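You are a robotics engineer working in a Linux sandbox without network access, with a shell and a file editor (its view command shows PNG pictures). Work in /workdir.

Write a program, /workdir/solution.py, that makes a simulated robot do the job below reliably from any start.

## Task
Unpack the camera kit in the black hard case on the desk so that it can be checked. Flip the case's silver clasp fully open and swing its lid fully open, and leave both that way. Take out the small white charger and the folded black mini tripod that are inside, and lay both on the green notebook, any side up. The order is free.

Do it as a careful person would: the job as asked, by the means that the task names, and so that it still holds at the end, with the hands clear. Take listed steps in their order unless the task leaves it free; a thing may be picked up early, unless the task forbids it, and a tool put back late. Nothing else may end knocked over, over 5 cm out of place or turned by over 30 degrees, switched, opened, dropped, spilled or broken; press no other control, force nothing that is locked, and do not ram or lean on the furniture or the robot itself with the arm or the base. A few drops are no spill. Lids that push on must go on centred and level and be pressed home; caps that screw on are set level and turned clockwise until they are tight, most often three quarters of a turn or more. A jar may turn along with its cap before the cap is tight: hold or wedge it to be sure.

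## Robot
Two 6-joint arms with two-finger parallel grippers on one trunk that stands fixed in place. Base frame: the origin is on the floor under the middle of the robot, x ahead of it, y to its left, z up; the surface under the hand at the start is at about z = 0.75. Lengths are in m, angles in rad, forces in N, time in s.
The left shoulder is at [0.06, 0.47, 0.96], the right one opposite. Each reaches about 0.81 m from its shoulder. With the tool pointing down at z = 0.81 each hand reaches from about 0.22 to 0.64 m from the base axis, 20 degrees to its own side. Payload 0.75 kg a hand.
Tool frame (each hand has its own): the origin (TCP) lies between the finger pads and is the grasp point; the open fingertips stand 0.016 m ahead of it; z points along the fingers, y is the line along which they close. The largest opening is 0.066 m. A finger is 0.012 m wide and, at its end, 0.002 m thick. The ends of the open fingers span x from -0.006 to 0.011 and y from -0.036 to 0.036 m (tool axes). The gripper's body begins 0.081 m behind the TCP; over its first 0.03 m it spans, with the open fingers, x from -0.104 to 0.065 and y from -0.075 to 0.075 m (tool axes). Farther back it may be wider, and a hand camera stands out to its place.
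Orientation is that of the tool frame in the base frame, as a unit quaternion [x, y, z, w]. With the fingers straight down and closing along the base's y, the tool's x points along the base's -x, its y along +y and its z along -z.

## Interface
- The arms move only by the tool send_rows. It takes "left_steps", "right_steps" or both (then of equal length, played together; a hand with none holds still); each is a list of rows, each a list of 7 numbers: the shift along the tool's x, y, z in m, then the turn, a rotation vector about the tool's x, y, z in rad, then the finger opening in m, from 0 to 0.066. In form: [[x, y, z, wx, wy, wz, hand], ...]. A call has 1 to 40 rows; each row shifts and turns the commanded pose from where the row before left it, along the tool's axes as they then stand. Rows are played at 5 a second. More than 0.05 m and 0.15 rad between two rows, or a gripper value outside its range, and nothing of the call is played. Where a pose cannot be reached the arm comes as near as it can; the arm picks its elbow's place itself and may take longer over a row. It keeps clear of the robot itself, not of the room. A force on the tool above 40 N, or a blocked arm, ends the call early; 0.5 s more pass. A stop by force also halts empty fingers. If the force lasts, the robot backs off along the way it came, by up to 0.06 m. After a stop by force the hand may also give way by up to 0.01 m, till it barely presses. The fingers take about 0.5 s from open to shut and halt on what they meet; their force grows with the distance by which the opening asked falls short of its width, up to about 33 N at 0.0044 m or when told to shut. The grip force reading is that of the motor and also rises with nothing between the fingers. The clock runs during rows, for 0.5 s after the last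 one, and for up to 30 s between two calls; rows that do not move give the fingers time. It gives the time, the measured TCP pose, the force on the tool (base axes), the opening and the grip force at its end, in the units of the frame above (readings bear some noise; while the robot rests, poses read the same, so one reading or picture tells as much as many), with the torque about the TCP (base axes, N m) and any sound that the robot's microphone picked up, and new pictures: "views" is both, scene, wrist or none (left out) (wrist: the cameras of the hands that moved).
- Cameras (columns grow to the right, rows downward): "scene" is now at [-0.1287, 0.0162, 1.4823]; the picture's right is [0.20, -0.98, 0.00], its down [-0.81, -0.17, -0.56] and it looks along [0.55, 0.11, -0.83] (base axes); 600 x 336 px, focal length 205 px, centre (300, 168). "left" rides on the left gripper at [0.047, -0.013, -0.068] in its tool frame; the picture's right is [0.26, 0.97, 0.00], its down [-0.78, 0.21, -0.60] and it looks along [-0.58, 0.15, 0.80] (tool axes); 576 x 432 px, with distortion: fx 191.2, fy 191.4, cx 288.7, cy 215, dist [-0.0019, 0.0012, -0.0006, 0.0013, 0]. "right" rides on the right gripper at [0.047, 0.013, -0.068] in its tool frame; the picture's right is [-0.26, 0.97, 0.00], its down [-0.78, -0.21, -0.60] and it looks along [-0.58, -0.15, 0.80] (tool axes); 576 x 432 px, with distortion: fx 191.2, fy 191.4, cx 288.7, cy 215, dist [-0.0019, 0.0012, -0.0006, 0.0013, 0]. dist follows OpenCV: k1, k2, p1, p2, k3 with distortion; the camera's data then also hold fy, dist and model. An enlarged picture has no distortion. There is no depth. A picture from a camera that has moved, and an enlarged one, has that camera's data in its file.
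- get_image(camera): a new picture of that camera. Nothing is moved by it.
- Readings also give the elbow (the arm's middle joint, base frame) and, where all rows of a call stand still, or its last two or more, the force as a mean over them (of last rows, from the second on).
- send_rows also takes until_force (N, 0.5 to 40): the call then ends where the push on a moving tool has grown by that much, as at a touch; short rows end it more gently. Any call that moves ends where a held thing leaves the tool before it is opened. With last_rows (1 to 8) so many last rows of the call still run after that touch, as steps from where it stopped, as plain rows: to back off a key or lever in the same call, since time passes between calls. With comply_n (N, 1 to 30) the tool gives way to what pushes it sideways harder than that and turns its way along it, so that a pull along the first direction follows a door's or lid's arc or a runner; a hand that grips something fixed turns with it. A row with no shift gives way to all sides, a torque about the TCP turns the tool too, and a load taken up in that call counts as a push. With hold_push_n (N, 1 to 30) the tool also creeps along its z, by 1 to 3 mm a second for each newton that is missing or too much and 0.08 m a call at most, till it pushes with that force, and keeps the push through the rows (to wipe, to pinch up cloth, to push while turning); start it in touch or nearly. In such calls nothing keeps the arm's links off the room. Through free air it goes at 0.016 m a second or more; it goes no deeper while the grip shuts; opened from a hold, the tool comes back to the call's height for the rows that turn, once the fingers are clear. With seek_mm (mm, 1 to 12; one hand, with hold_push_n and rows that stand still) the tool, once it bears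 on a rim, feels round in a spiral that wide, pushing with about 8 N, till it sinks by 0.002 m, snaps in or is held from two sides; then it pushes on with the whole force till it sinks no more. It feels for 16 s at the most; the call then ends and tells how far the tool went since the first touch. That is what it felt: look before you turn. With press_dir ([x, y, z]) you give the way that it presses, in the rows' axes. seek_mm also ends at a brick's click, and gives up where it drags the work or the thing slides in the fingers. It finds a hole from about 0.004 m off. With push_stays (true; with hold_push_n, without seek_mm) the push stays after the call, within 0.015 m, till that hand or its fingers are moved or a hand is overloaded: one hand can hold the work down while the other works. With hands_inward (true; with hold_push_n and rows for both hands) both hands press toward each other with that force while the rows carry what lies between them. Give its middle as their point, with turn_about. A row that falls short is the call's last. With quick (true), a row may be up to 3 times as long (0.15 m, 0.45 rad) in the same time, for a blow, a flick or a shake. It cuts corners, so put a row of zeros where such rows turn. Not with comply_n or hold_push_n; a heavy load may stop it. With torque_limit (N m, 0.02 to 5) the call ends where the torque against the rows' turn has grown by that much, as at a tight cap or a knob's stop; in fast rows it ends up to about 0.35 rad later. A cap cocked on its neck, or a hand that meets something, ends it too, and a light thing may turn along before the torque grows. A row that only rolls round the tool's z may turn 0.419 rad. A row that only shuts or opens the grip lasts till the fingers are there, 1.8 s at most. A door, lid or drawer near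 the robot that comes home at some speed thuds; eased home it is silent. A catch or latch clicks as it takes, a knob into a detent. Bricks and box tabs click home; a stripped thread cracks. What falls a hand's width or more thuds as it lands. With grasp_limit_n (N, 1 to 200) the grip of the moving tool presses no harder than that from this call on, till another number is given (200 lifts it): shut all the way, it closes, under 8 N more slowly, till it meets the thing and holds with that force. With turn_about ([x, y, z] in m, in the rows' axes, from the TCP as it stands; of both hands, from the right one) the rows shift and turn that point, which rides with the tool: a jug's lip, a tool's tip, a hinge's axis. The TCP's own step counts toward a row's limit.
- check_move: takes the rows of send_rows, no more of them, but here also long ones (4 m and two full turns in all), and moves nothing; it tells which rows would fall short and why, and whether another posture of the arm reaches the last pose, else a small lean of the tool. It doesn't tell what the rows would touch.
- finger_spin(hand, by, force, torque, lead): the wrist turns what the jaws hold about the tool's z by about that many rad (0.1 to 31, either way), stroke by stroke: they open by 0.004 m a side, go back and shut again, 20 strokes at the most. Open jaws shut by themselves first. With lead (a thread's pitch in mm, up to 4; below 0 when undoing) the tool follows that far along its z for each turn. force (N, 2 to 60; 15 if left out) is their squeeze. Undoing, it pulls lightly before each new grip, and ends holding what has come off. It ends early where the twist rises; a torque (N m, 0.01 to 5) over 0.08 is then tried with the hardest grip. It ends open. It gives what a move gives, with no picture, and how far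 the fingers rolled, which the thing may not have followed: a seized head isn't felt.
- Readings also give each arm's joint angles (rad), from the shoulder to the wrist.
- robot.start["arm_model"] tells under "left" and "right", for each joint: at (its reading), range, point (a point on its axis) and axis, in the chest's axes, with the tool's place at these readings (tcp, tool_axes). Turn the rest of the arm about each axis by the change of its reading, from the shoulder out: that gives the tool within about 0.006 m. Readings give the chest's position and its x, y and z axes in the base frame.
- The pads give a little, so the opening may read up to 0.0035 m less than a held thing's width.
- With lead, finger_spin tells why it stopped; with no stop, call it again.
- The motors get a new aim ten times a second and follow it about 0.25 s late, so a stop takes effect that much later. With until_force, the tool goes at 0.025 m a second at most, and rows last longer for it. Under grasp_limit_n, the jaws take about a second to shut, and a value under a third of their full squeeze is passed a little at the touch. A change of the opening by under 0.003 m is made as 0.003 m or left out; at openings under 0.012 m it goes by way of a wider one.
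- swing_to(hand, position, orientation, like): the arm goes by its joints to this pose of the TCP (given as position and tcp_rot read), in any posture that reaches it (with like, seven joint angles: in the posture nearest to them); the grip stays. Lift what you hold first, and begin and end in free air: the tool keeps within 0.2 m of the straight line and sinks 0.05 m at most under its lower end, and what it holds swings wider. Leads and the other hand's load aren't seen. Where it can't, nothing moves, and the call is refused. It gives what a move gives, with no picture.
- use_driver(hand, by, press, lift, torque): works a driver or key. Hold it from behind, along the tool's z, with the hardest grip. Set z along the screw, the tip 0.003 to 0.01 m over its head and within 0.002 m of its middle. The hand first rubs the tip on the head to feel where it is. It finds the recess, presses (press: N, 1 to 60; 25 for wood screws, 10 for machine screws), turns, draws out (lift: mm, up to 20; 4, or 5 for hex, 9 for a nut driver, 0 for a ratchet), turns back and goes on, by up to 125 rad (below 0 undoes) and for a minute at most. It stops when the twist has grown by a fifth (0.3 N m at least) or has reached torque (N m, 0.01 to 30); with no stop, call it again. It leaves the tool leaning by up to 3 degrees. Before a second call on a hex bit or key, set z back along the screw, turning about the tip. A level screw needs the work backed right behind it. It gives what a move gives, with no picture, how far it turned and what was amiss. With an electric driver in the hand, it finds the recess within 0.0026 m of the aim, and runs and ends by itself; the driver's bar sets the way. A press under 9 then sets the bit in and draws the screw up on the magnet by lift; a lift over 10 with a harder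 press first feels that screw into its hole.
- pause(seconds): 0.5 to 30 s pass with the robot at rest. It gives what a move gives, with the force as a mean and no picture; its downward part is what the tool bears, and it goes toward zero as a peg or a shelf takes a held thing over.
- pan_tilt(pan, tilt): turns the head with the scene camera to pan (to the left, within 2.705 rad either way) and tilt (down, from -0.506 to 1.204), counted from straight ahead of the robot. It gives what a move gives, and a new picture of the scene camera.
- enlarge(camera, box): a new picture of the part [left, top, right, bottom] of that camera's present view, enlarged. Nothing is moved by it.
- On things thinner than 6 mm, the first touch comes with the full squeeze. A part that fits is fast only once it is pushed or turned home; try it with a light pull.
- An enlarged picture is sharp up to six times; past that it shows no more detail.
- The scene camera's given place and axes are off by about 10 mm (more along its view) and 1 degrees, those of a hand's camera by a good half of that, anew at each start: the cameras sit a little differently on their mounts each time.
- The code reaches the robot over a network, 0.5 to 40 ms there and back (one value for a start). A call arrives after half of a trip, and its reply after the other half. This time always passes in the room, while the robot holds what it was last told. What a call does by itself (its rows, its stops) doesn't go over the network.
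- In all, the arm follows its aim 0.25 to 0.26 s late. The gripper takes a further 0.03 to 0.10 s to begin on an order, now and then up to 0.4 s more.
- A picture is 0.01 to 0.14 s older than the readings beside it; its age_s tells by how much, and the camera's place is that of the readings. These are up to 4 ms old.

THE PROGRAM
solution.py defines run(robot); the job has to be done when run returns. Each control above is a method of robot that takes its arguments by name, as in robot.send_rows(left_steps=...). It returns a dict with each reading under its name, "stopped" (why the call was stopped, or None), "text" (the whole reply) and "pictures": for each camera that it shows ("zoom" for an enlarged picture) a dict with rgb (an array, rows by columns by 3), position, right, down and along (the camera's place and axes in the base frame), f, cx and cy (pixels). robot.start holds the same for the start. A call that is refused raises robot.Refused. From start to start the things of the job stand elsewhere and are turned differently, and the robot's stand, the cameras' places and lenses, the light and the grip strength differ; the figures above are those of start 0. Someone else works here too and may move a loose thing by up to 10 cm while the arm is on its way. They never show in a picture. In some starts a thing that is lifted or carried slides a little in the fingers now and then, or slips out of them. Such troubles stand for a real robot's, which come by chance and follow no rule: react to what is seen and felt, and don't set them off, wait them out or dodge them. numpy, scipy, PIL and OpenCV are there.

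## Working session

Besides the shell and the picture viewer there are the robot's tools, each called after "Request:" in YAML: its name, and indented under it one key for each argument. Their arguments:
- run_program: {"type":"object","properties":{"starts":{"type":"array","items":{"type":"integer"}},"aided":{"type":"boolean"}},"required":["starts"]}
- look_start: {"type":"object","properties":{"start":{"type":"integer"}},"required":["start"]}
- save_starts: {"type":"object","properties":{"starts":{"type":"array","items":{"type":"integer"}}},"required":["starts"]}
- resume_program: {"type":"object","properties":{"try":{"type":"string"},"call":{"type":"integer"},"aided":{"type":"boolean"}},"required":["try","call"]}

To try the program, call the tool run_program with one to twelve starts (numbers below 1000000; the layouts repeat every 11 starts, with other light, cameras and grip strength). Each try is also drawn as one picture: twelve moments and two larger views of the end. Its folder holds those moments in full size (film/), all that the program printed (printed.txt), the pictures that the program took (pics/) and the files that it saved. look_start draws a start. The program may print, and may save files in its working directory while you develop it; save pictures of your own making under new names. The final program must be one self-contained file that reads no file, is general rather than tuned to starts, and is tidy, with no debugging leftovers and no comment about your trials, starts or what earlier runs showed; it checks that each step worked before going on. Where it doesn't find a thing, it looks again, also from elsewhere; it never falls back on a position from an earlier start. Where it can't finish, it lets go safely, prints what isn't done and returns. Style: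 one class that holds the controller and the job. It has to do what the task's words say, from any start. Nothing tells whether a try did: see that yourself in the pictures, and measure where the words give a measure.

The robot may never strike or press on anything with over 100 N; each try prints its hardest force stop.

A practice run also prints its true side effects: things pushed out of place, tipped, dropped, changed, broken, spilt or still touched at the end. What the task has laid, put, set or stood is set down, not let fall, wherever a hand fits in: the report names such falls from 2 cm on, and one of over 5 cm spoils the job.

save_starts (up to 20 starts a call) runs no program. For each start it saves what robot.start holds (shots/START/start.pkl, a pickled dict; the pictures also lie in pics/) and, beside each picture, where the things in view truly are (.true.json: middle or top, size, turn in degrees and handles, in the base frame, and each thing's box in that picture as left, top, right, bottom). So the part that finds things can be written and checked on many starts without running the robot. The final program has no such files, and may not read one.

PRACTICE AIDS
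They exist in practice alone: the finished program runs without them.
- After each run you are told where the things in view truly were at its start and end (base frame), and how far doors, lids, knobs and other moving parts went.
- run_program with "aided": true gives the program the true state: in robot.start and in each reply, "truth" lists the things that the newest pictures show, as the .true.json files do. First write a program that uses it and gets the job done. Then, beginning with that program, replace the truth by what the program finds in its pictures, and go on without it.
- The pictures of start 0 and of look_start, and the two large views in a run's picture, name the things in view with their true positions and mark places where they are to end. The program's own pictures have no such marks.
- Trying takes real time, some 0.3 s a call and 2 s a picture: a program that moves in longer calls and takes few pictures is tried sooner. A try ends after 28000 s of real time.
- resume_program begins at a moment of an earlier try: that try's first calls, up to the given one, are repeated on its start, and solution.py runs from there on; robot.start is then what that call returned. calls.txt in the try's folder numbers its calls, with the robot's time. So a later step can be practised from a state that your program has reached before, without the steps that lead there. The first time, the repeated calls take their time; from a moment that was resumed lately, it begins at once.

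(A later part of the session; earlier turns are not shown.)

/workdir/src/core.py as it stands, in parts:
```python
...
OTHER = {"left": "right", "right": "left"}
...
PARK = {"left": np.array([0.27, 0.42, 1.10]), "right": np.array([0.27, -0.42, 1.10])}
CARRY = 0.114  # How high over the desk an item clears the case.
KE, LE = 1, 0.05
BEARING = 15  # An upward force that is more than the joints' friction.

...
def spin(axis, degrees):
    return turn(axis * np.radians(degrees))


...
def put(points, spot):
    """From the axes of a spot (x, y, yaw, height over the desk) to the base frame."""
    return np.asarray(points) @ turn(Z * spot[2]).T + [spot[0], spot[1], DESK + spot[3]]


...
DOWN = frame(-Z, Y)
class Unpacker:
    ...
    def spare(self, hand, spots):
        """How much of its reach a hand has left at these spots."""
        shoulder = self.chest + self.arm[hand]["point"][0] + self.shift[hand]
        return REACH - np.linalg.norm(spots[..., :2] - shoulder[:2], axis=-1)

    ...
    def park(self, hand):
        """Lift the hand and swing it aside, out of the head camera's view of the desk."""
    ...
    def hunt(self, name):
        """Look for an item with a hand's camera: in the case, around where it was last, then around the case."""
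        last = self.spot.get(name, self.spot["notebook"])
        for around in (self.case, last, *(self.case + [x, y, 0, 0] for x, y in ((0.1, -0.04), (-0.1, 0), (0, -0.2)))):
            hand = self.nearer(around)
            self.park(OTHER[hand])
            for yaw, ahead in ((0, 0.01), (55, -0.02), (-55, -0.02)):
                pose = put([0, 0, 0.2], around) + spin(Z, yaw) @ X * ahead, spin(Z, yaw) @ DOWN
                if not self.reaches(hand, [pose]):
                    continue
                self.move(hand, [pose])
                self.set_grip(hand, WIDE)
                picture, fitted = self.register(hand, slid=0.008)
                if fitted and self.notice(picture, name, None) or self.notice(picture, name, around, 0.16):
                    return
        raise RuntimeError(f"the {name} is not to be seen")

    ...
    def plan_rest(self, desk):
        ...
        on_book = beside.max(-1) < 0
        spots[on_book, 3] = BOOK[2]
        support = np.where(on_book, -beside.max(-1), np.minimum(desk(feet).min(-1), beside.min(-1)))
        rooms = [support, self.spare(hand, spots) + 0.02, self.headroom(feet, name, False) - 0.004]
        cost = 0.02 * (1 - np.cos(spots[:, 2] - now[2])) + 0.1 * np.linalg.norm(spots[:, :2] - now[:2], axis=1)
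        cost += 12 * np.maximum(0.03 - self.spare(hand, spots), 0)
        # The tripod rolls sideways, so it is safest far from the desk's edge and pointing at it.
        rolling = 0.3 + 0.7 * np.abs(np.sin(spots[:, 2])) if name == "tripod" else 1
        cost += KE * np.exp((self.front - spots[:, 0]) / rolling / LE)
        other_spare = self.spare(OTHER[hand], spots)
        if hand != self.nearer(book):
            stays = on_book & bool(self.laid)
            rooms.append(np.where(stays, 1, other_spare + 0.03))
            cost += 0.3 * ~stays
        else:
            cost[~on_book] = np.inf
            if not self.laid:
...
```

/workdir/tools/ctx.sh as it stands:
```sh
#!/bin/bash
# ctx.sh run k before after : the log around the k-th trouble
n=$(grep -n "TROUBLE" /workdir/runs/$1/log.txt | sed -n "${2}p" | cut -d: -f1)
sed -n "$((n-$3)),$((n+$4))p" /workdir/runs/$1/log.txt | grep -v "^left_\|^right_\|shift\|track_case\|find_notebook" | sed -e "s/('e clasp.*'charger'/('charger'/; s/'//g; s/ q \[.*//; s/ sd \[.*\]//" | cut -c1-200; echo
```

```bash
cd /workdir && python - <<'EOF'
s=open('src/core.py').read()
s=s.replace("KE, LE = 1, 0.05\n","")
s=s.replace("cost += KE * np.exp((self.front - spots[:, 0]) / rolling / LE)","cost += 1.2 * np.exp((self.front - spots[:, 0]) / rolling / 0.05)")
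s=s.replace('''            self.park(OTHER[hand])
            for yaw, ahead in ((0, 0.01), (55, -0.02), (-55, -0.02)):
                pose = put([0, 0, 0.2], around) + spin(Z, yaw) @ X * ahead, spin(Z, yaw) @ DOWN
''','''            self.park(OTHER[hand])
            above = put([0, 0, 0.2], around)
            above[:2] += (PARK[hand] - above)[:2] * max(0.06 - self.spare(hand, above), 0) / 0.35
            for yaw, ahead in ((0, 0.01), (55, -0.02), (-55, -0.02)):
                pose = above + spin(Z, yaw) @ X * ahead, spin(Z, yaw) @ DOWN
''')
open('src/core.py','w').write(s)
EOF
diff tools/core9.py src/core.py; cat src/core.py src/dev.py > solution.py; grep -n "^CHAOS" solution.py
```

```text
777a778,779
>             above = put([0, 0, 0.2], around)
>             above[:2] += (PARK[hand] - above)[:2] * max(0.06 - self.spare(hand, above), 0) / 0.35
779c781
<                 pose = put([0, 0, 0.2], around) + spin(Z, yaw) @ X * ahead, spin(Z, yaw) @ DOWN
---
>                 pose = above + spin(Z, yaw) @ X * ahead, spin(Z, yaw) @ DOWN
977a980,982
>         # The tripod rolls sideways, so it is safest far from the desk's edge and pointing at it.
>         rolling = 0.3 + 0.7 * np.abs(np.sin(spots[:, 2])) if name == "tripod" else 1
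>         cost += 1.2 * np.exp((self.front - spots[:, 0]) / rolling / 0.05)
1227:CHAOS = 0
```

Request:
run_program:
  starts: [1206,2300,2301,2302,2303,2304,2305,2306,2307,2308,2309,2310]

```text
start 1206: the program ran to its end; ended at 544 s after 420 calls; force stops 0; side effects: none; picture: runs/028_start1206/film.png
truly, at the start (base frame, m): hard case clasp middle [0.36, -0.003, 0.826], turned to 0.0 degrees (shut 0.0, open 100.0); hard case lid middle [0.36, 0.099, 0.849], turned to -0.0 degrees (shut 0.0, open 115.0); notebook middle [0.318, -0.336, 0.756], turned -144.0 degrees; hard case middle [0.36, 0.096, 0.789], turned 0.0 degrees
truly, at the end (base frame, m): hard case clasp middle [0.363, -0.007, 0.808], turned to 100.0 degrees (shut 0.0, open 100.0); hard case lid middle [0.371, 0.26, 0.909], turned to 115.0 degrees (shut 0.0, open 115.0); plug charger middle [0.368, -0.372, 0.775], turned -60.0 degrees; notebook middle [0.318, -0.336, 0.756], turned -144.0 degrees; folded mini tripod middle [0.325, -0.292, 0.775], turned 16.0 degrees; front tripod leg middle [0.273, -0.317, 0.783], turned to -0.0 degrees (shut 0.0, open 55.0); rear tripod leg middle [0.27, -0.305, 0.778], turned to -0.0 degrees (shut 0.0, open 55.0); lower tripod leg middle [0.273, -0.315, 0.769], turned to -0.0 degrees (shut 0.0, open 55.0)
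truly, parts that move: hard case clasp turns from 0 (shut) to 100 (open) degrees: 0 at the start, 0 to 100 on the way, 100 at the end; hard case lid turns from 0 (shut) to 115 (open) degrees: -0 at the start, -0 to 115 on the way, 115 at the end; cable drawer slides from 0 (shut) to 312 (open) mm: 0 at the start, 0 to 0 on the way, 0 at the end; pencil drawer slides from 0 (shut) to 312 (open) mm: 0 at the start, 0 to 0 on the way, 0 at the end; front tripod leg turns from 0 (shut) to 55 (open) degrees: -0 at the start, -0 to 0.1 on the way, -0 at the end; lower tripod leg turns from 0 (shut) to 55 (open) degrees: -0 at the start, -0 to 0.1 on the way, -0 at the end; rear tripod leg turns from 0 (shut) to 55 (open) degrees: -0 at the start, -0 to -0 on the way, -0 at the end; top desk drawer slides from 0 (shut) to 343 (open) mm: 0 at the start, 0 to 0 on the way, 0 at the end
unpack: the left hand was stopped: stopped in row 6 (left hand): the held thing left the tool; the commanded pose is now the measured one
unpack: the right hand was stopped: stopped in row 12 (right hand): the held thing left the tool; the commanded pose is now the measured one
done

start 2300: the program ran to its end; ended at 444 s after 351 calls; force stops 1, the hardest at 40 N; side effects: none; picture: runs/028_start2300/film.png
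truly, at the start (base frame, m): hard case clasp middle [0.36, 0.047, 0.826], turned to 0.0 degrees (shut 0.0, open 100.0); hard case lid middle [0.36, 0.149, 0.849], turned to -0.0 degrees (shut 0.0, open 115.0); notebook middle [0.326, -0.221, 0.756], turned 159.0 degrees; hard case middle [0.36, 0.146, 0.789], turned 0.0 degrees
truly, at the end (base frame, m): hard case clasp middle [0.365, 0.041, 0.808], turned to 100.0 degrees (shut 0.0, open 100.0); hard case lid middle [0.376, 0.307, 0.909], turned to 115.0 degrees (shut 0.0, open 115.0); plug charger middle [0.363, -0.19, 0.775], turned -105.0 degrees; notebook middle [0.326, -0.221, 0.756], turned 159.0 degrees; folded mini tripod middle [0.268, -0.271, 0.775], turned -180.0 degrees; rear tripod leg middle [0.325, -0.274, 0.778], turned to -0.0 degrees (shut 0.0, open 55.0); front tripod leg middle [0.325, -0.261, 0.783], turned to -0.0 degrees (shut 0.0, open 55.0); lower tripod leg middle [0.325, -0.263, 0.769], turned to -0.0 degrees (shut 0.0, open 55.0); hard case middle [0.369, 0.149, 0.789], turned -2.0 degrees
truly, parts that move: hard case clasp turns from 0 (shut) to 100 (open) degrees: 0 at the start, 0 to 100 on the way, 100 at the end; hard case lid turns from 0 (shut) to 115 (open) degrees: -0 at the start, -0 to 115 on the way, 115 at the end; cable drawer slides from 0 (shut) to 312 (open) mm: 0 at the start, 0 to 0 on the way, 0 at the end; pencil drawer slides from 0 (shut) to 312 (open) mm: 0 at the start, 0 to 0 on the way, 0 at the end; front tripod leg turns from 0 (shut) to 55 (open) degrees: -0 at the start, -0 to 0.1 on the way, -0 at the end; rear tripod leg turns from 0 (shut) to 55 (open) degrees: -0 at the start, -0 to -0 on the way, -0 at the end; lower tripod leg turns from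 0 (shut) to 55 (open) degrees: -0 at the start, -0 to 0.2 on the way, -0 at the end
unpack: the charger has moved
unpack: the left hand was stopped: stopped in row 1 (left hand): the force on the tool passed its limit at 40 N (the readings are from after the stop); the commanded pose is now the measured one
done

start 2301: the program ran to its end; ended at 428 s after 320 calls; force stops 0; side effects: none; picture: runs/028_start2301/film.png
truly, at the start (base frame, m): hard case clasp middle [0.36, -0.003, 0.826], turned to 0.0 degrees (shut 0.0, open 100.0); hard case lid middle [0.36, 0.099, 0.849], turned to -0.0 degrees (shut 0.0, open 115.0); notebook middle [0.397, -0.291, 0.756], turned -7.0 degrees; hard case middle [0.36, 0.096, 0.789], turned 0.0 degrees
truly, at the end (base frame, m): hard case clasp middle [0.362, -0.009, 0.808], turned to 100.0 degrees (shut 0.0, open 100.0); hard case lid middle [0.372, 0.257, 0.909], turned to 115.0 degrees (shut 0.0, open 115.0); plug charger middle [0.428, -0.249, 0.775], turned -90.0 degrees; notebook middle [0.397, -0.291, 0.756], turned -7.0 degrees; folded mini tripod middle [0.369, -0.286, 0.775], turned 120.0 degrees; rear tripod leg middle [0.394, -0.337, 0.778], turned to -0.0 degrees (shut 0.0, open 55.0); front tripod leg middle [0.406, -0.331, 0.783], turned to -0.0 degrees (shut 0.0, open 55.0); lower tripod leg middle [0.404, -0.332, 0.769], turned to -0.0 degrees (shut 0.0, open 55.0)
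truly, parts that move: hard case clasp turns from 0 (shut) to 100 (open) degrees: 0 at the start, 0 to 100 on the way, 100 at the end; hard case lid turns from 0 (shut) to 115 (open) degrees: -0 at the start, -0 to 115 on the way, 115 at the end; cable drawer slides from 0 (shut) to 312 (open) mm: 0 at the start, 0 to 0 on the way, 0 at the end; pencil drawer slides from 0 (shut) to 312 (open) mm: 0 at the start, 0 to 0 on the way, 0 at the end; front tripod leg turns from 0 (shut) to 55 (open) degrees: -0 at the start, -0 to -0 on the way, -0 at the end; rear tripod leg turns from 0 (shut) to 55 (open) degrees: -0 at the start, -0 to -0 on the way, -0 at the end; lower tripod leg turns from 0 (shut) to 55 (open) degrees: -0 at the start, -0 to 0.2 on the way, -0 at the end; top desk drawer slides from 0 (shut) to 343 (open) mm: 0 at the start, 0 to 0 on the way, 0 at the end
done

start 2302: the program ran to its end; ended at 506 s after 401 calls; force stops 1, the hardest at 40 N; side effects: none; picture: runs/028_start2302/film.png
truly, at the start (base frame, m): hard case clasp middle [0.36, 0.047, 0.826], turned to 0.0 degrees (shut 0.0, open 100.0); hard case lid middle [0.36, 0.149, 0.849], turned to -0.0 degrees (shut 0.0, open 115.0); notebook middle [0.364, -0.16, 0.756], turned -124.0 degrees; hard case middle [0.36, 0.146, 0.789], turned 0.0 degrees
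truly, at the end (base frame, m): hard case clasp middle [0.363, 0.043, 0.808], turned to 100.0 degrees (shut 0.0, open 100.0); hard case lid middle [0.383, 0.309, 0.909], turned to 115.0 degrees (shut 0.0, open 115.0); plug charger middle [0.416, -0.162, 0.775], turned 151.0 degrees; notebook middle [0.367, -0.156, 0.756], turned -124.0 degrees; folded mini tripod middle [0.314, -0.158, 0.775], turned 140.0 degrees; rear tripod leg middle [0.356, -0.197, 0.778], turned to -0.0 degrees (shut 0.0, open 55.0); front tripod leg middle [0.365, -0.187, 0.783], turned to -0.0 degrees (shut 0.0, open 55.0); lower tripod leg middle [0.363, -0.189, 0.769], turned to -0.0 degrees (shut 0.0, open 55.0); hard case middle [0.371, 0.151, 0.789], turned -4.0 degrees
truly, parts that move: hard case clasp turns from 0 (shut) to 100 (open) degrees: 0 at the start, 0 to 100 on the way, 100 at the end; hard case lid turns from 0 (shut) to 115 (open) degrees: -0 at the start, -0 to 115 on the way, 115 at the end; cable drawer slides from 0 (shut) to 312 (open) mm: 0 at the start, 0 to 0 on the way, 0 at the end; pencil drawer slides from 0 (shut) to 312 (open) mm: 0 at the start, 0 to 0 on the way, 0 at the end; front tripod leg turns from 0 (shut) to 55 (open) degrees: -0 at the start, -0 to 0.1 on the way, -0 at the end; rear tripod leg turns from 0 (shut) to 55 (open) degrees: -0 at the start, -0 to -0 on the way, -0 at the end; lower tripod leg turns from 0 (shut) to 55 (open) degrees: -0 at the start, -0 to 0.2 on the way, -0 at the end; drum of reel number fifteen turns from 0 (shut) to 360 (open) degrees: -29 at the start, -29 to -29 on the way, -29 at the end
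unpack: the right hand was stopped: stopped in row 1 (right hand): the force on the tool passed its limit at 40 N (the readings are from after the stop); the commanded pose is now the measured one
done

start 2303: the program ran to its end; ended at 420 s after 319 calls; force stops 0; side effects: none; picture: runs/028_start2303/film.png
truly, at the start (base frame, m): hard case clasp middle [0.36, 0.047, 0.826], turned to 0.0 degrees (shut 0.0, open 100.0); hard case lid middle [0.36, 0.149, 0.849], turned to -0.0 degrees (shut 0.0, open 115.0); notebook middle [0.36, -0.249, 0.756], turned -139.0 degrees; hard case middle [0.36, 0.146, 0.789], turned 0.0 degrees
truly, at the end (base frame, m): hard case clasp middle [0.365, 0.043, 0.808], turned to 100.0 degrees (shut 0.0, open 100.0); hard case lid middle [0.39, 0.309, 0.909], turned to 115.0 degrees (shut 0.0, open 115.0); plug charger middle [0.42, -0.275, 0.775], turned -44.0 degrees; notebook middle [0.36, -0.249, 0.756], turned -139.0 degrees; folded mini tripod middle [0.311, -0.225, 0.775], turned 121.0 degrees; rear tripod leg middle [0.338, -0.275, 0.778], turned to -0.0 degrees (shut 0.0, open 55.0); front tripod leg middle [0.349, -0.269, 0.783], turned to -0.0 degrees (shut 0.0, open 55.0); lower tripod leg middle [0.347, -0.27, 0.769], turned to -0.0 degrees (shut 0.0, open 55.0); hard case middle [0.375, 0.151, 0.789], turned -5.0 degrees
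truly, parts that move: hard case clasp turns from 0 (shut) to 100 (open) degrees: 0 at the start, 0 to 100 on the way, 100 at the end; hard case lid turns from 0 (shut) to 115 (open) degrees: -0 at the start, -0 to 115 on the way, 115 at the end; cable drawer slides from 0 (shut) to 312 (open) mm: 0 at the start, 0 to 0 on the way, 0 at the end; pencil drawer slides from 0 (shut) to 312 (open) mm: 0 at the start, 0 to 0 on the way, 0 at the end; front tripod leg turns from 0 (shut) to 55 (open) degrees: -0 at the start, -0 to 0.1 on the way, -0 at the end; rear tripod leg turns from 0 (shut) to 55 (open) degrees: -0 at the start, -0 to -0 on the way, -0 at the end; lower tripod leg turns from 0 (shut) to 55 (open) degrees: -0 at the start, -0 to 0.2 on the way, -0 at the end
done

start 2304: the program ran to its end; ended at 569 s after 437 calls; force stops 0; side effects: none; picture: runs/028_start2304/film.png
truly, at the start (base frame, m): hard case clasp middle [0.41, 0.047, 0.826], turned to 0.0 degrees (shut 0.0, open 100.0); hard case lid middle [0.41, 0.149, 0.849], turned to -0.0 degrees (shut 0.0, open 115.0); notebook middle [0.345, -0.189, 0.756], turned -21.0 degrees; hard case middle [0.41, 0.146, 0.789], turned 0.0 degrees
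truly, at the end (base frame, m): hard case clasp middle [0.417, 0.05, 0.808], turned to 100.0 degrees (shut 0.0, open 100.0); hard case lid middle [0.411, 0.317, 0.909], turned to 115.0 degrees (shut 0.0, open 115.0); plug charger middle [0.383, -0.177, 0.775], turned -104.0 degrees; notebook middle [0.345, -0.189, 0.756], turned -21.0 degrees; folded mini tripod middle [0.36, -0.225, 0.775], turned 4.0 degrees; front tripod leg middle [0.304, -0.239, 0.783], turned to -0.0 degrees (shut 0.0, open 55.0); rear tripod leg middle [0.303, -0.226, 0.778], turned to -0.0 degrees (shut 0.0, open 55.0); lower tripod leg middle [0.304, -0.236, 0.769], turned to -0.0 degrees (shut 0.0, open 55.0); hard case middle [0.415, 0.159, 0.789], turned 1.0 degrees
truly, parts that move: hard case clasp turns from 0 (shut) to 100 (open) degrees: 0 at the start, 0 to 100 on the way, 100 at the end; hard case lid turns from 0 (shut) to 115 (open) degrees: -0 at the start, -0 to 115 on the way, 115 at the end; cable drawer slides from 0 (shut) to 312 (open) mm: 0 at the start, 0 to 0 on the way, 0 at the end; pencil drawer slides from 0 (shut) to 312 (open) mm: 0 at the start, 0 to 0 on the way, 0 at the end; front tripod leg turns from 0 (shut) to 55 (open) degrees: -0 at the start, -0 to -0 on the way, -0 at the end; rear tripod leg turns from 0 (shut) to 55 (open) degrees: -0 at the start, -0 to -0 on the way, -0 at the end; lower tripod leg turns from 0 (shut) to 55 (open) degrees: -0 at the start, -0 to 0.2 on the way, -0 at the end; top desk drawer slides from 0 (shut) to 343 (open) mm: 0 at the start, 0 to 0 on the way, 0 at the end
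open_lid: the lid did not come up
open_lid: the lid did not come up
unpack: the charger has moved
done

start 2305: the program ran to its end; ended at 473 s after 385 calls; force stops 2, the hardest at 40 N; side effects: none; picture: runs/028_start2305/film.png
truly, at the start (base frame, m): hard case clasp middle [0.36, 0.047, 0.826], turned to 0.0 degrees (shut 0.0, open 100.0); hard case lid middle [0.36, 0.149, 0.849], turned to -0.0 degrees (shut 0.0, open 115.0); notebook middle [0.305, -0.18, 0.756], turned -169.0 degrees; hard case middle [0.36, 0.146, 0.789], turned 0.0 degrees
truly, at the end (base frame, m): hard case clasp middle [0.362, 0.04, 0.808], turned to 100.0 degrees (shut 0.0, open 100.0); hard case lid middle [0.375, 0.307, 0.909], turned to 115.0 degrees (shut 0.0, open 115.0); plug charger middle [0.341, -0.236, 0.775], turned -75.0 degrees; notebook middle [0.305, -0.177, 0.756], turned -170.0 degrees; folded mini tripod middle [0.257, -0.116, 0.775], turned 179.0 degrees; hard case middle [0.367, 0.148, 0.789], turned -3.0 degrees; rear tripod leg middle [0.314, -0.12, 0.778], turned to -0.0 degrees (shut 0.0, open 55.0); front tripod leg middle [0.314, -0.107, 0.783], turned to -0.0 degrees (shut 0.0, open 55.0); lower tripod leg middle [0.314, -0.109, 0.769], turned to -0.0 degrees (shut 0.0, open 55.0)
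truly, parts that move: hard case clasp turns from 0 (shut) to 100 (open) degrees: 0 at the start, 0 to 100 on the way, 100 at the end; hard case lid turns from 0 (shut) to 115 (open) degrees: -0 at the start, -0 to 115 on the way, 115 at the end; cable drawer slides from 0 (shut) to 312 (open) mm: 0 at the start, 0 to 0 on the way, 0 at the end; pencil drawer slides from 0 (shut) to 312 (open) mm: 0 at the start, 0 to 0 on the way, 0 at the end; front tripod leg turns from 0 (shut) to 55 (open) degrees: -0 at the start, -0 to 0.1 on the way, -0 at the end; rear tripod leg turns from 0 (shut) to 55 (open) degrees: -0 at the start, -0 to -0 on the way, -0 at the end; lower tripod leg turns from 0 (shut) to 55 (open) degrees: -0 at the start, -0 to 0.2 on the way, -0 at the end
unpack: the left hand was stopped: stopped in row 1 (left hand): the force on the tool passed its limit at 40 N (the readings are from after the stop); the commanded pose is now the measured one
unpack: the right hand was stopped: stopped in row 1 (right hand): the force on the tool passed its limit at 40 N (the readings are from after the stop); the commanded pose is now the measured one
done

start 2306: the program ran to its end; ended at 442 s after 334 calls; force stops 0; side effects: none; picture: runs/028_start2306/film.png
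truly, at the start (base frame, m): hard case clasp middle [0.36, -0.003, 0.826], turned to 0.0 degrees (shut 0.0, open 100.0); hard case lid middle [0.36, 0.099, 0.849], turned to -0.0 degrees (shut 0.0, open 115.0); notebook middle [0.318, -0.336, 0.756], turned -144.0 degrees; hard case middle [0.36, 0.096, 0.789], turned 0.0 degrees
truly, at the end (base frame, m): hard case clasp middle [0.373, -0.001, 0.808], turned to 100.0 degrees (shut 0.0, open 100.0); hard case lid middle [0.383, 0.265, 0.909], turned to 115.0 degrees (shut 0.0, open 115.0); plug charger middle [0.378, -0.372, 0.775], turned -60.0 degrees; notebook middle [0.318, -0.336, 0.756], turned -144.0 degrees; folded mini tripod middle [0.255, -0.307, 0.775], turned -179.0 degrees; rear tripod leg middle [0.312, -0.309, 0.778], turned to -0.0 degrees (shut 0.0, open 55.0); front tripod leg middle [0.311, -0.296, 0.783], turned to -0.0 degrees (shut 0.0, open 55.0); lower tripod leg middle [0.311, -0.298, 0.769], turned to -0.0 degrees (shut 0.0, open 55.0)
truly, parts that move: hard case clasp turns from 0 (shut) to 100 (open) degrees: 0 at the start, 0 to 100 on the way, 100 at the end; hard case lid turns from 0 (shut) to 115 (open) degrees: -0 at the start, -0 to 115 on the way, 115 at the end; cable drawer slides from 0 (shut) to 312 (open) mm: 0 at the start, 0 to 0 on the way, 0 at the end; pencil drawer slides from 0 (shut) to 312 (open) mm: 0 at the start, 0 to 0 on the way, 0 at the end; front tripod leg turns from 0 (shut) to 55 (open) degrees: -0 at the start, -0 to 0.1 on the way, -0 at the end; lower tripod leg turns from 0 (shut) to 55 (open) degrees: -0 at the start, -0 to 0.2 on the way, -0 at the end; rear tripod leg turns from 0 (shut) to 55 (open) degrees: -0 at the start, -0 to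 -0 on the way, -0 at the end; top desk drawer slides from 0 (shut) to 343 (open) mm: 0 at the start, 0 to 0 on the way, 0 at the end
done

start 2307: the program ran to its end; ended at 412 s after 321 calls; force stops 0; side effects: none; picture: runs/028_start2307/film.png
truly, at the start (base frame, m): hard case clasp middle [0.36, -0.003, 0.826], turned to 0.0 degrees (shut 0.0, open 100.0); hard case lid middle [0.36, 0.099, 0.849], turned to -0.0 degrees (shut 0.0, open 115.0); notebook middle [0.344, -0.303, 0.756], turned 131.0 degrees; hard case middle [0.36, 0.096, 0.789], turned 0.0 degrees
truly, at the end (base frame, m): hard case clasp middle [0.363, -0.008, 0.808], turned to 100.0 degrees (shut 0.0, open 100.0); hard case lid middle [0.359, 0.259, 0.909], turned to 115.0 degrees (shut 0.0, open 115.0); plug charger middle [0.391, -0.291, 0.775], turned -136.0 degrees; notebook middle [0.344, -0.303, 0.756], turned 131.0 degrees; folded mini tripod middle [0.333, -0.255, 0.775], turned 45.0 degrees; front tripod leg middle [0.3, -0.303, 0.783], turned to -0.0 degrees (shut 0.0, open 55.0); rear tripod leg middle [0.291, -0.294, 0.778], turned to 0.1 degrees (shut 0.0, open 55.0); lower tripod leg middle [0.298, -0.301, 0.769], turned to -0.0 degrees (shut 0.0, open 55.0)
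truly, parts that move: hard case clasp turns from 0 (shut) to 100 (open) degrees: 0 at the start, 0 to 100 on the way, 100 at the end; hard case lid turns from 0 (shut) to 115 (open) degrees: -0 at the start, -0 to 115 on the way, 115 at the end; cable drawer slides from 0 (shut) to 312 (open) mm: 0 at the start, 0 to 0 on the way, 0 at the end; pencil drawer slides from 0 (shut) to 312 (open) mm: 0 at the start, 0 to 0 on the way, 0 at the end; front tripod leg turns from 0 (shut) to 55 (open) degrees: -0 at the start, -0 to -0 on the way, -0 at the end; rear tripod leg turns from 0 (shut) to 55 (open) degrees: -0 at the start, -0 to 0.2 on the way, 0.1 at the end; lower tripod leg turns from 0 (shut) to 55 (open) degrees: -0 at the start, -0 to 0.2 on the way, -0 at the end; top desk drawer slides from 0 (shut) to 343 (open) mm: 0 at the start, 0 to 0 on the way, 0 at the end
done

start 2308: the program ran to its end; ended at 451 s after 367 calls; force stops 0; side effects: none; picture: runs/028_start2308/film.png
truly, at the start (base frame, m): hard case clasp middle [0.36, -0.003, 0.826], turned to 0.0 degrees (shut 0.0, open 100.0); hard case lid middle [0.36, 0.099, 0.849], turned to -0.0 degrees (shut 0.0, open 115.0); notebook middle [0.3, -0.221, 0.756], turned -22.0 degrees; hard case middle [0.36, 0.096, 0.789], turned 0.0 degrees
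truly, at the end (base frame, m): hard case clasp middle [0.365, -0.01, 0.808], turned to 100.0 degrees (shut 0.0, open 100.0); hard case lid middle [0.361, 0.257, 0.909], turned to 115.0 degrees (shut 0.0, open 115.0); plug charger middle [0.344, -0.182, 0.775], turned -112.0 degrees; notebook middle [0.301, -0.217, 0.756], turned -22.0 degrees; folded mini tripod middle [0.313, -0.252, 0.775], turned 1.0 degrees; front tripod leg middle [0.256, -0.263, 0.783], turned to -0.0 degrees (shut 0.0, open 55.0); rear tripod leg middle [0.256, -0.25, 0.778], turned to -0.0 degrees (shut 0.0, open 55.0); lower tripod leg middle [0.256, -0.26, 0.769], turned to -0.0 degrees (shut 0.0, open 55.0)
truly, parts that move: hard case clasp turns from 0 (shut) to 100 (open) degrees: 0 at the start, 0 to 100 on the way, 100 at the end; hard case lid turns from 0 (shut) to 115 (open) degrees: -0 at the start, -0 to 115 on the way, 115 at the end; cable drawer slides from 0 (shut) to 312 (open) mm: 0 at the start, 0 to 0 on the way, 0 at the end; pencil drawer slides from 0 (shut) to 312 (open) mm: 0 at the start, 0 to 0 on the way, 0 at the end; front tripod leg turns from 0 (shut) to 55 (open) degrees: -0 at the start, -0 to -0 on the way, -0 at the end; rear tripod leg turns from 0 (shut) to 55 (open) degrees: -0 at the start, -0 to -0 on the way, -0 at the end; lower tripod leg turns from 0 (shut) to 55 (open) degrees: -0 at the start, -0 to 0.2 on the way, -0 at the end; top desk drawer slides from 0 (shut) to 343 (open) mm: 0 at the start, 0 to 0 on the way, 0 at the end
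unpack: the charger has moved
done

start 2309: the program ran to its end; ended at 399 s after 322 calls; force stops 0; side effects: none; picture: runs/028_start2309/film.png
truly, at the start (base frame, m): hard case clasp middle [0.36, 0.047, 0.826], turned to 0.0 degrees (shut 0.0, open 100.0); hard case lid middle [0.36, 0.149, 0.849], turned to -0.0 degrees (shut 0.0, open 115.0); notebook middle [0.295, -0.085, 0.756], turned -170.0 degrees; hard case middle [0.36, 0.146, 0.789], turned 0.0 degrees
truly, at the end (base frame, m): hard case clasp middle [0.363, 0.042, 0.808], turned to 100.0 degrees (shut 0.0, open 100.0); hard case lid middle [0.361, 0.309, 0.909], turned to 115.0 degrees (shut 0.0, open 115.0); plug charger middle [0.336, -0.148, 0.775], turned -76.0 degrees; notebook middle [0.295, -0.085, 0.756], turned -170.0 degrees; folded mini tripod middle [0.326, -0.033, 0.775], turned 0.0 degrees; hard case middle [0.362, 0.15, 0.789], turned 1.0 degrees
truly, parts that move: hard case clasp turns from 0 (shut) to 100 (open) degrees: 0 at the start, 0 to 100 on the way, 100 at the end; hard case lid turns from 0 (shut) to 115 (open) degrees: -0 at the start, -0 to 115 on the way, 115 at the end; cable drawer slides from 0 (shut) to 312 (open) mm: 0 at the start, 0 to 0 on the way, 0 at the end; pencil drawer slides from 0 (shut) to 312 (open) mm: 0 at the start, 0 to 0 on the way, 0 at the end; front tripod leg turns from 0 (shut) to 55 (open) degrees: -0 at the start, -0 to -0 on the way, -0 at the end; rear tripod leg turns from 0 (shut) to 55 (open) degrees: -0 at the start, -0 to -0 on the way, -0 at the end; lower tripod leg turns from 0 (shut) to 55 (open) degrees: -0 at the start, -0 to -0 on the way, -0 at the end
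unpack: the left hand was stopped: stopped in row 5 (left hand): the held thing left the tool; the commanded pose is now the measured one
done

start 2310: the program ran to its end; ended at 445 s after 333 calls; force stops 0; side effects: none; picture: runs/028_start2310/film.png
truly, at the start (base frame, m): hard case clasp middle [0.36, -0.003, 0.826], turned to 0.0 degrees (shut 0.0, open 100.0); hard case lid middle [0.36, 0.099, 0.849], turned to -0.0 degrees (shut 0.0, open 115.0); notebook middle [0.327, -0.307, 0.756], turned -88.0 degrees; hard case middle [0.36, 0.096, 0.789], turned 0.0 degrees
truly, at the end (base frame, m): hard case clasp middle [0.364, -0.011, 0.808], turned to 100.0 degrees (shut 0.0, open 100.0); hard case lid middle [0.362, 0.257, 0.909], turned to 115.0 degrees (shut 0.0, open 115.0); plug charger middle [0.372, -0.337, 0.775], turned -179.0 degrees; notebook middle [0.327, -0.307, 0.756], turned -88.0 degrees; folded mini tripod middle [0.303, -0.277, 0.775], turned -180.0 degrees; rear tripod leg middle [0.36, -0.279, 0.778], turned to -0.0 degrees (shut 0.0, open 55.0); front tripod leg middle [0.36, -0.266, 0.783], turned to -0.0 degrees (shut 0.0, open 55.0); lower tripod leg middle [0.36, -0.268, 0.769], turned to -0.0 degrees (shut 0.0, open 55.0)
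truly, parts that move: hard case clasp turns from 0 (shut) to 100 (open) degrees: 0 at the start, 0 to 100 on the way, 100 at the end; hard case lid turns from 0 (shut) to 115 (open) degrees: -0 at the start, -0 to 115 on the way, 115 at the end; cable drawer slides from 0 (shut) to 312 (open) mm: 0 at the start, 0 to 0 on the way, 0 at the end; pencil drawer slides from 0 (shut) to 312 (open) mm: 0 at the start, 0 to 0 on the way, 0 at the end; front tripod leg turns from 0 (shut) to 55 (open) degrees: -0 at the start, -0 to -0 on the way, -0 at the end; rear tripod leg turns from 0 (shut) to 55 (open) degrees: -0 at the start, -0 to -0 on the way, -0 at the end; lower tripod leg turns from 0 (shut) to 55 (open) degrees: -0 at the start, -0 to 0.2 on the way, -0 at the end; top desk drawer slides from 0 (shut) to 343 (open) mm: 0 at the start, 0 to 0 on the way, 0 at the end
done
```

```bash
cd /workdir && for a in "2300 2" "2302 1" "2305 1" "2305 2"; do set -- $a; echo "=== $a"; tools/ctx.sh 028_start$1 $2 26 3 | tail -14; grep -A14 "^STOP" runs/028_start$1/log.txt | grep "joint\|_force" | head -8; done
```

```text
=== 2300 2
   move carry left err [-0.6  0.5 -1. ] F [-2.6, 5.7, -7.8] open 0.0199 z 133
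  v076 notice notebook_moved notebook  [ 316.9 -222.    68.9    0. ] h13 m0.97 0.96
  v077 notice notebook_moved charger  [ 358.6 -183.4   74.4   13. ] h24 m0.89 0.81 0.25 0.42 0.42 0.10 0.39 0.39 0.10
   move set_down left err [-0.  -1.2  3. ] F [5.3, -12.0, 0.1] open 0.0199 z 43
   stroke set_down left err [-1.6  2.2 -8.1] F [-4.7, 7.7, 2.7] open 0.0199 z 27
   stroke set_down left err [-1.2  2.1 -7.2] F [-1.0, 1.2, 4.3] open 0.0199 z 23
   stroke set_down left err [-1.2  1.5 -5.5] F [-2.9, 2.5, 5.8] open 0.0199 z 20
   stroke set_down left err [-0.8  1.  -1.1] F [1.1, -2.3, 10.5] open 0.0197 z 19
   stroke set_down left err [-0.2 -0.1  3.9] F [-10.6, 20.2, 13.4] open 0.0197 z 19
STOP time: 366.4
TROUBLE unpack RuntimeError(the left hand was stopped: stopped in row 1 (left hand): the force on the tool passed its limit at 40 N (the readings are from after the stop); the commanded pose is now th
   stroke draw_back left err [ 1.1 -2.4  3.1] F [-1.2, 1.3, -7.5] open 0.0337 z 112
   stroke park left err [-0.5 -0.6  8.1] F [-0.6, -1.4, -7.5] open 0.0337 z 338

left_force: [7.0, -11.7, -1.4]
left_gripper_force: 0.0
left_joint angles: [1.1, 0.977, 0.0, 0.974, -0.023, 1.166, 0.852]
right_force: [0.4, 0.7, 0.9]
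=== 2302 1
  v082 notice notebook_moved notebook  [ 368.5 -172.5  144.5    0. ] h13 m0.64 0.99
  v083 notice notebook_moved charger  False h24 m0.44 0.44 0.43 0.12 0.33 0.26 0.08 m0.44 0.07
  v084 register x [-1.1 -7.   2.5 -7.5 10.3 23. ] share 1.00
   move set_down right err [-0.3 -0.7 -1.2] F [2.2, 1.2, 5.8] open 0.0213 z 52
   stroke set_down right err [-0.4 -0.8 -1.9] F [1.8, 0.3, 5.1] open 0.0213 z 47
   stroke set_down right err [-0.2 -0.4 -2.1] F [-0.1, 0.7, 5.5] open 0.0213 z 41
   stroke set_down right err [-0.2 -0.7 -1.6] F [3.0, 2.4, 5.5] open 0.0213 z 37
   stroke set_down right err [ 0.3 -0.7  1.3] F [-1.4, -2.2, 12.9] open 0.0213 z 35
   stroke set_down right err [ 1.  -0.5  6. ] F [-3.9, -3.5, 19.8] open 0.0213 z 34
STOP time: 438.3
TROUBLE unpack RuntimeError(the right hand was stopped: stopped in row 1 (right hand): the force on the tool passed its limit at 40 N (the readings are from after the stop); the commanded pose is now 
   stroke draw_back right err [ 2.5 -0.8  2.9] F [-0.6, -1.5, -11.2] open 0.0355 z 121
   stroke park right err [ 1.4 -0.8  5. ] F [-0.3, 0.6, -9.4] open 0.0355 z 335

left_force: [-0.8, -0.7, -0.4]
left_gripper_force: 0.1
left_joint angles: [0.241, -0.438, 0.0, 1.878, -0.003, 1.719, 0.23]
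right_force: [-3.0, -3.2, 2.2]
=== 2305 1
   move carry left err [ 0.5 -1.4  1. ] F [4.2, -6.6, -1.8] open 0.0204 z 135
  v067 notice notebook_moved notebook  [ 302.  -173.8  101.     0. ] h13 m0.96 0.93
  v068 notice notebook_moved charger  [ 337.6 -221.6  105.8   13. ] h24 m0.94 0.81 0.44 0.40 0.13 0.37 0.37 0.09 0.06
   move set_down left err [-0.5 -0.3  4.2] F [-7.3, 15.7, -0.1] open 0.0204 z 44
   stroke set_down left err [-0.7  0.8 -5.7] F [-3.2, 4.7, 3.6] open 0.0204 z 29
   stroke set_down left err [-0.7  0.9 -5.1] F [-3.7, 4.0, 3.6] open 0.0204 z 25
   stroke set_down left err [-0.5  0.4 -3.1] F [-4.5, 7.6, 5.3] open 0.0204 z 22
   stroke set_down left err [-0.1 -0.8  0.4] F [3.6, -7.3, 9.2] open 0.0204 z 20
   stroke set_down left err [ 0.7 -1.5  5.4] F [-2.1, 3.3, 13.8] open 0.0204 z 20
STOP time: 341.5
TROUBLE unpack RuntimeError(the left hand was stopped: stopped in row 1 (left hand): the force on the tool passed its limit at 40 N (the readings are from after the stop); the commanded pose is now th
   stroke draw_back left err [ 1.8 -3.3  3.5] F [-2.9, 2.9, -8.2] open 0.0344 z 112
   stroke park left err [-1.3 -1.4 10. ] F [-0.1, -0.9, -8.8] open 0.0344 z 340

left_force: [2.7, -3.9, 2.8]
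left_gripper_force: 0.0
left_joint angles: [1.119, 0.965, 0.0, 0.998, -0.038, 1.189, 1.131]
right_force: [-0.9, 0.3, -0.5]
left_force: [3.2, -0.5, 3.7]
left_gripper_force: 0.2
left_joint angles: [0.229, -0.456, 0.0, 1.89, 0.003, 1.719, 0.232]
right_force: [1.9, 4.3, -0.9]
=== 2305 2
  v080 notice notebook_moved notebook  [ 301.6 -173.7  101.2    0. ] h13 m0.49 0.88
  v081 notice notebook_moved charger  False h24 m0.48 0.28 0.36 0.35 0.10 0.40 0.42 0.16 m0.44
  v082 register x [ -0.7  -4.9   1.1 -11.2  13.5   3.9] share 0.97
   move set_down right err [-0.1 -0.8  0.5] F [1.1, 1.6, 4.6] open 0.0207 z 54
   stroke set_down right err [-0.  -0.6  0.3] F [2.8, 3.3, 4.8] open 0.0207 z 49
   stroke set_down right err [-0.  -0.7  0.5] F [2.3, 2.7, 5.2] open 0.0207 z 44
   stroke set_down right err [ 0.1 -0.9  0.5] F [1.8, 3.2, 5.8] open 0.0207 z 39
   stroke set_down right err [ 0.2 -0.4  2. ] F [0.7, 0.8, 8.8] open 0.0207 z 35
   stroke set_down right err [0.9 0.3 6.1] F [-0.5, -0.4, 16.5] open 0.0207 z 35
STOP time: 400.6
TROUBLE unpack RuntimeError(the right hand was stopped: stopped in row 1 (right hand): the force on the tool passed its limit at 40 N (the readings are from after the stop); the commanded pose is now 
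   stroke draw_back right err [1.9 0.  6.2] F [0.4, -2.4, -10.2] open 0.0352 z 127
   stroke park right err [ 1.4 -0.6  8.1] F [-0.7, 1.3, -10.1] open 0.0352 z 338

left_force: [2.7, -3.9, 2.8]
left_gripper_force: 0.0
left_joint angles: [1.119, 0.965, 0.0, 0.998, -0.038, 1.189, 1.131]
right_force: [-0.9, 0.3, -0.5]
left_force: [3.2, -0.5, 3.7]
left_gripper_force: 0.2
left_joint angles: [0.229, -0.456, 0.0, 1.89, 0.003, 1.719, 0.232]
right_force: [1.9, 4.3, -0.9]
```

```bash
cd /workdir && grep -n "" runs/028_start2304/log.txt | sed -n 1,95p | sed -e "s/ q \[.*//" | cut -c1-190
```

```text
1:  v001 calibrate x [-4.4  0.9 -2.7 -5.2  0.2  4.8] sd [ 0.9  1.3  0.8 11.7 12.   6.9] share 0.93
2:  v002 calibrate x [-0.1 -0.2 -0.1 -1.7  1.8 -0.2] sd [ 0.9  1.3  0.8 11.7 11.9  6.9] share 0.93
3:  v003 calibrate x [-6.8  2.9  3.8 -5.3 -0.7  8.7] sd [ 0.7  1.1  0.7 10.8 10.4  6.3] share 0.99
4:  v004 calibrate x [-0.1  0.2  0.1  1.1  0.5  1.3] sd [ 0.7  1.1  0.7 10.8 10.3  6.3] share 0.99
5:  v005 track_case x [ -9.1  18.2 -13.6 -37.8   4.4] sd [ 0.8  0.5 14.5  3.6 99.7] share 0.62
6:  v006 track_case x [ -1.2  -0.1  -9.7 -48.1   0.6] sd [ 0.4  0.4  5.9  2.3 25. ] share 0.65
7:  v007 notice <genexpr> notebook  [ 376.2 -189.6   67.8    0. ] h13 m0.77 0.98
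8:inspect ['clasp', 'lid', 'charger', 'tripod'] case [449.7 163.   -1.3   0. ] lid 0.0 clasp 8 {}
9:## inspect t 6.9
10:   move sight right err [ 1.4 -0.4  0. ] F [-17.2, -16.9, -2.3] open 0.066 z 177
11:  v008 register x [ 32.1  13.8   5.  -12.8 -23.5  11.1] sd [ 1.9  1.4  2.1 10.6 12.9  6.8] share 0.82
12:    right shift [32.1 13.8  5. ] twist [-0.7 -1.3  0.6]
13:   move sight right err [ 0.  -0.1  0.3] F [-1.8, -0.6, -7.2] open 0.066 z 152
14:  v009 register x [-0.8 -0.2  0.4  1.  -0.1 -0.1] sd [1.2 0.9 1.6 7.6 9.2 5.5] share 0.77
15:    right shift [31.3 13.6  5.3] twist [-0.7 -1.4  0.6]
16:   move open_clasp right err [ 0.7 -0.6  1.5] F [13.1, 12.3, -2.0] open 0.0 z 118
17:   stroke open_clasp right err [0.8 1.9 1.6] F [13.7, 15.6, -2.5] open 0.0 z 89
18:   stroke open_clasp right err [ 0.6 -0.4 -2.8] F [-0.6, -0.1, -8.5] open 0.0 z 122
19:   move sight right err [ 1.1  0.9 -0.1] F [15.3, 17.2, -1.3] open 0.066 z 177
20:  v010 register x [ 1.8 -2.  -0.9 -2.1  3.9  3.2] sd [0.9 1.3 1.8 8.3 7.3 3.8] share 0.78
21:    right shift [33.1 11.6  4.4] twist [-0.8 -1.1  0.8]
22:   move sight right err [-0.1 -0.6 -0.3] F [-0.7, 0.8, -5.5] open 0.066 z 152
23:  v011 register x [-0.6 -1.  -0.3  3.2  0.8  0.6] sd [0.9 0.9 1.8 8.2 8.  5.2] share 0.71
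24:    right shift [32.5 10.6  4.1] twist [-0.6 -1.1  0.9]
25:   move press_clasp right err [-1.1 -0.6 -1.6] F [15.7, 16.8, -1.6] open 0.0 z 115
26:   stroke press_clasp right err [ 0.5  1.6 10.2] F [2.4, 3.7, 12.1] open 0.0 z 74
27:   stroke leave_clasp right err [ 0.4 -2.  -5.4] F [14.2, 16.1, -4.6] open 0.0 z 131
28:   stroke park right err [ 1.9 -0.9  8.1] F [8.9, 8.8, 1.6] open 0.0 z 338
29:  v012 track_case x [  3.4   5.5   6.6 -27.9   6. ] sd [ 0.7  0.8 11.2  4.8 99.8] share 0.49
30:  v013 track_case x [ -3.   -1.4   2.2 -52.5   1.1] sd [ 0.3  0.4  5.1  2.  25. ] share 0.71
31:  v014 notice find_notebook notebook  [ 376.2 -189.5   67.6    0. ] h13 m0.77 0.97
32:inspect ['lid', 'charger', 'tripod'] case [450.1 167.1  -0.8   0. ] lid 0.0 clasp 90 {}
33:## inspect t 53.9
34:   move sight left err [ 0.2 -0.6  1.8] F [-5.9, 3.2, -6.2] open 0.066 z 218
35:  v015 register x [ 36.3   9.2   0.1  -7.4 -46.9   3.8] sd [ 2.4  2.9  0.7 18.1 17.7  5.4] share 1.00
36:    left shift [36.3  9.2  0.1] twist [-0.4 -2.7  0.2]
37:   move sight left err [ 0.9  1.  -0.3] F [16.4, -12.4, 0.8] open 0.066 z 176
38:  v016 register x [ 1.4  0.  -0.8  2.6 14.9 -2.2] sd [ 0.7  1.4  0.4 10.5  5.9  3.3] share 0.93
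39:    left shift [37.7  9.2 -0.7] twist [-0.3 -1.8  0.1]
40:   stroke park left err [2.1 1.1 4.7] F [-0.9, -0.1, -9.4] open 0.066 z 335
41:   move sight right err [-0.6  0.4 -0.8] F [-12.2, -10.6, 3.1] open 0.066 z 150
42:  v017 register x [  2.9   5.3  -3.   16.3 -16.4  -7. ] sd [0.7 0.6 0.8 5.  8.4 3.2] share 0.83
43:    right shift [35.5 15.8  1.1] twist [ 0.3 -2.   0.4]
44:   move sight right err [-2.  -0.8 -5. ] F [-0.6, -1.4, -7.7] open 0.066 z 110
45:  v018 register x [-0.1  0.2  0.8 -0.2 -1.8  1.8] sd [0.4 0.5 0.7 4.1 6.5 3.6] share 0.73
46:    right shift [35.4 16.   1.9] twist [ 0.3 -2.1  0.5]
47:   move lift_lid right err [-0.4 -0.  -1.3] F [-7.8, -8.3, 3.9] open 0.066 z 110
48:   stroke lift_lid right err [ 1.3 -0.4  1. ] F [-11.5, -12.2, 4.4] open 0.066 z 112
49:   stroke lift_lid right err [ 2.1  0.3 -5.7] F [-10.7, -12.1, -0.3] open 0.066 z 209
50:  v019 track_case x [  -5.2    2.4    6.3   -6.8 5401.1] sd [   1.7    1.2   15.5    8.7 1325.8] share 0.48
51:TROUBLE open_lid RuntimeError('the lid did not come up') ['open_lid']
52:TEXT ['heard: thud']
53:   stroke draw_back right err [ 1.1  1.7 -0.4] F [14.6, 14.1, -2.0] open 0.066 z 256
54:   stroke park right err [ 1.6 -0.5  9.7] F [12.3, 7.7, 0.2] open 0.066 z 340
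55:  v020 track_case x [  3.3   3.8   1.9 -29.7   6. ] sd [ 0.7  0.8 10.8  4.7 99.8] share 0.50
56:  v021 track_case x [ -2.5  -0.8  -3.2 -49.5   1.5] sd [ 0.3  0.3  5.5  2.  25. ] share 0.62
57:  v022 notice find_notebook notebook  [ 376.2 -189.5   67.6    0. ] h13 m0.78 0.97
58:inspect ['lid', 'charger', 'tripod'] case [450.9 170.1  -0.9   0. ] lid 0.0 clasp 98 {}
59:## inspect t 93.3
60:   move sight left err [-1.5 -1.1  2.1] F [2.1, -3.0, -1.6] open 0.066 z 218
61:  v023 register x [ 0.9  0.7  0.1 -0.4 -1.6  2.2] sd [ 1.1  1.9  0.4 11.3  8.6  3.3] share 1.00
62:    left shift [38.5  9.9 -0.5] twist [-0.3 -1.9  0.2]
63:   move sight left err [ 0.7 -1.   1.6] F [14.0, -13.6, 1.0] open 0.066 z 178
64:  v024 register x [-0.1 -0.2  0.1  0.8  3.6 -3.2] sd [0.7 1.2 0.4 9.1 5.8 3.2] share 0.94
65:    left shift [38.5  9.7 -0.4] twist [-0.3 -1.7  0. ]
66:   stroke park left err [ 2.9 -1.5  3.7] F [-1.9, -0.8, -9.3] open 0.066 z 334
67:   move sight right err [ 1.5 -0.1 -1.1] F [-13.9, -12.3, 2.8] open 0.066 z 150
68:  v025 register x [ 30.4  10.6   9.  -21.  -43.2 -11.7] sd [ 1.7  1.1  2.2 10.5 14.7  7.6] share 0.71
69:    right shift [30.4 10.6  9. ] twist [-1.2 -2.5 -0.7]
70:   move sight right err [-1.  -0.6 -1.3] F [5.1, 4.5, -8.2] open 0.066 z 113
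71:  v026 register x [ 4.9  6.  -5.2 16.8  4.2 13.2] sd [0.4 0.5 1.1 6.2 6.7 5.2] share 0.67
72:    right shift [35.3 16.6  3.7] twist [-0.2 -2.2  0.1]
73:   move lift_lid right err [ 0.8 -1.7  0.2] F [-11.0, -11.0, 1.9] open 0.066 z 112
74:   stroke lift_lid right err [ 3.3 -1.3  3.7] F [-9.6, -14.0, 3.6] open 0.066 z 114
75:   stroke lift_lid right err [2.7 1.8 1.4] F [-15.1, -15.2, -0.5] open 0.066 z 215
76:  v027 track_case x [  -5.7    2.3    4.4   -6.6 7497.3] sd [   1.9    1.5   18.2   10.5 1469.5] share 0.46
77:TROUBLE open_lid RuntimeError('the lid did not come up') ['open_lid']
78:TEXT ['heard: thud']
79:   stroke draw_back right err [4.3 5.6 2.2] F [14.1, 14.0, -2.7] open 0.066 z 264
80:   stroke park right err [ 5.7  3.4 13.2] F [12.6, 8.7, 1.8] open 0.066 z 343
81:  v028 track_case x [  2.5   2.3   6.8 -31.7   5.6] sd [ 0.7  0.6 11.   4.1 99.8] share 0.53
82:  v029 track_case x [ -2.3  -1.4  -3.5 -51.2   0.9] sd [ 0.3  0.4  5.7  2.1 25. ] share 0.66
83:  v030 notice find_notebook notebook  [ 376.2 -189.5   67.6    0. ] h13 m0.78 0.97
84:inspect ['lid', 'charger', 'tripod'] case [451.1 170.9  -0.7   0. ] lid 0.0 clasp 100 {}
85:## inspect t 129.8
86:   move sight left err [1.1 1.  1.4] F [11.3, -10.3, 4.2] open 0.066 z 217
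87:  v031 register x [ 0.  -0.2 -0.1  0.5 -1.2  3.5] sd [ 1.1  1.8  0.4 10.8  8.8  3.2] share 1.00
88:    left shift [38.5  9.6 -0.5] twist [-0.2 -1.8  0.2]
89:   move sight left err [0.4 0.4 0.2] F [14.3, -12.1, -1.6] open 0.066 z 176
90:  v032 register x [ 0.1 -0.1  0.2 -1.1  4.5 -4.5] sd [0.7 1.2 0.4 8.8 6.1 3.4] share 0.97
91:    left shift [38.6  9.4 -0.3] twist [-0.3 -1.5 -0. ]
92:   stroke park left err [-4.9 -0.6  6.3] F [-0.6, -0.4, -10.1] open 0.066 z 336
93:   move sight right err [ 0.7 -0.6 -3.3] F [-1.7, -0.7, -6.5] open 0.066 z 147
94:  v033 register x [ 30.7  10.4   8.4 -22.9 -42.1 -10.2] sd [ 1.6  1.1  2.   9.6 15.2  7.5] share 0.70
95:    right shift [30.7 10.4  8.4] twist [-1.3 -2.4 -0.6]
```

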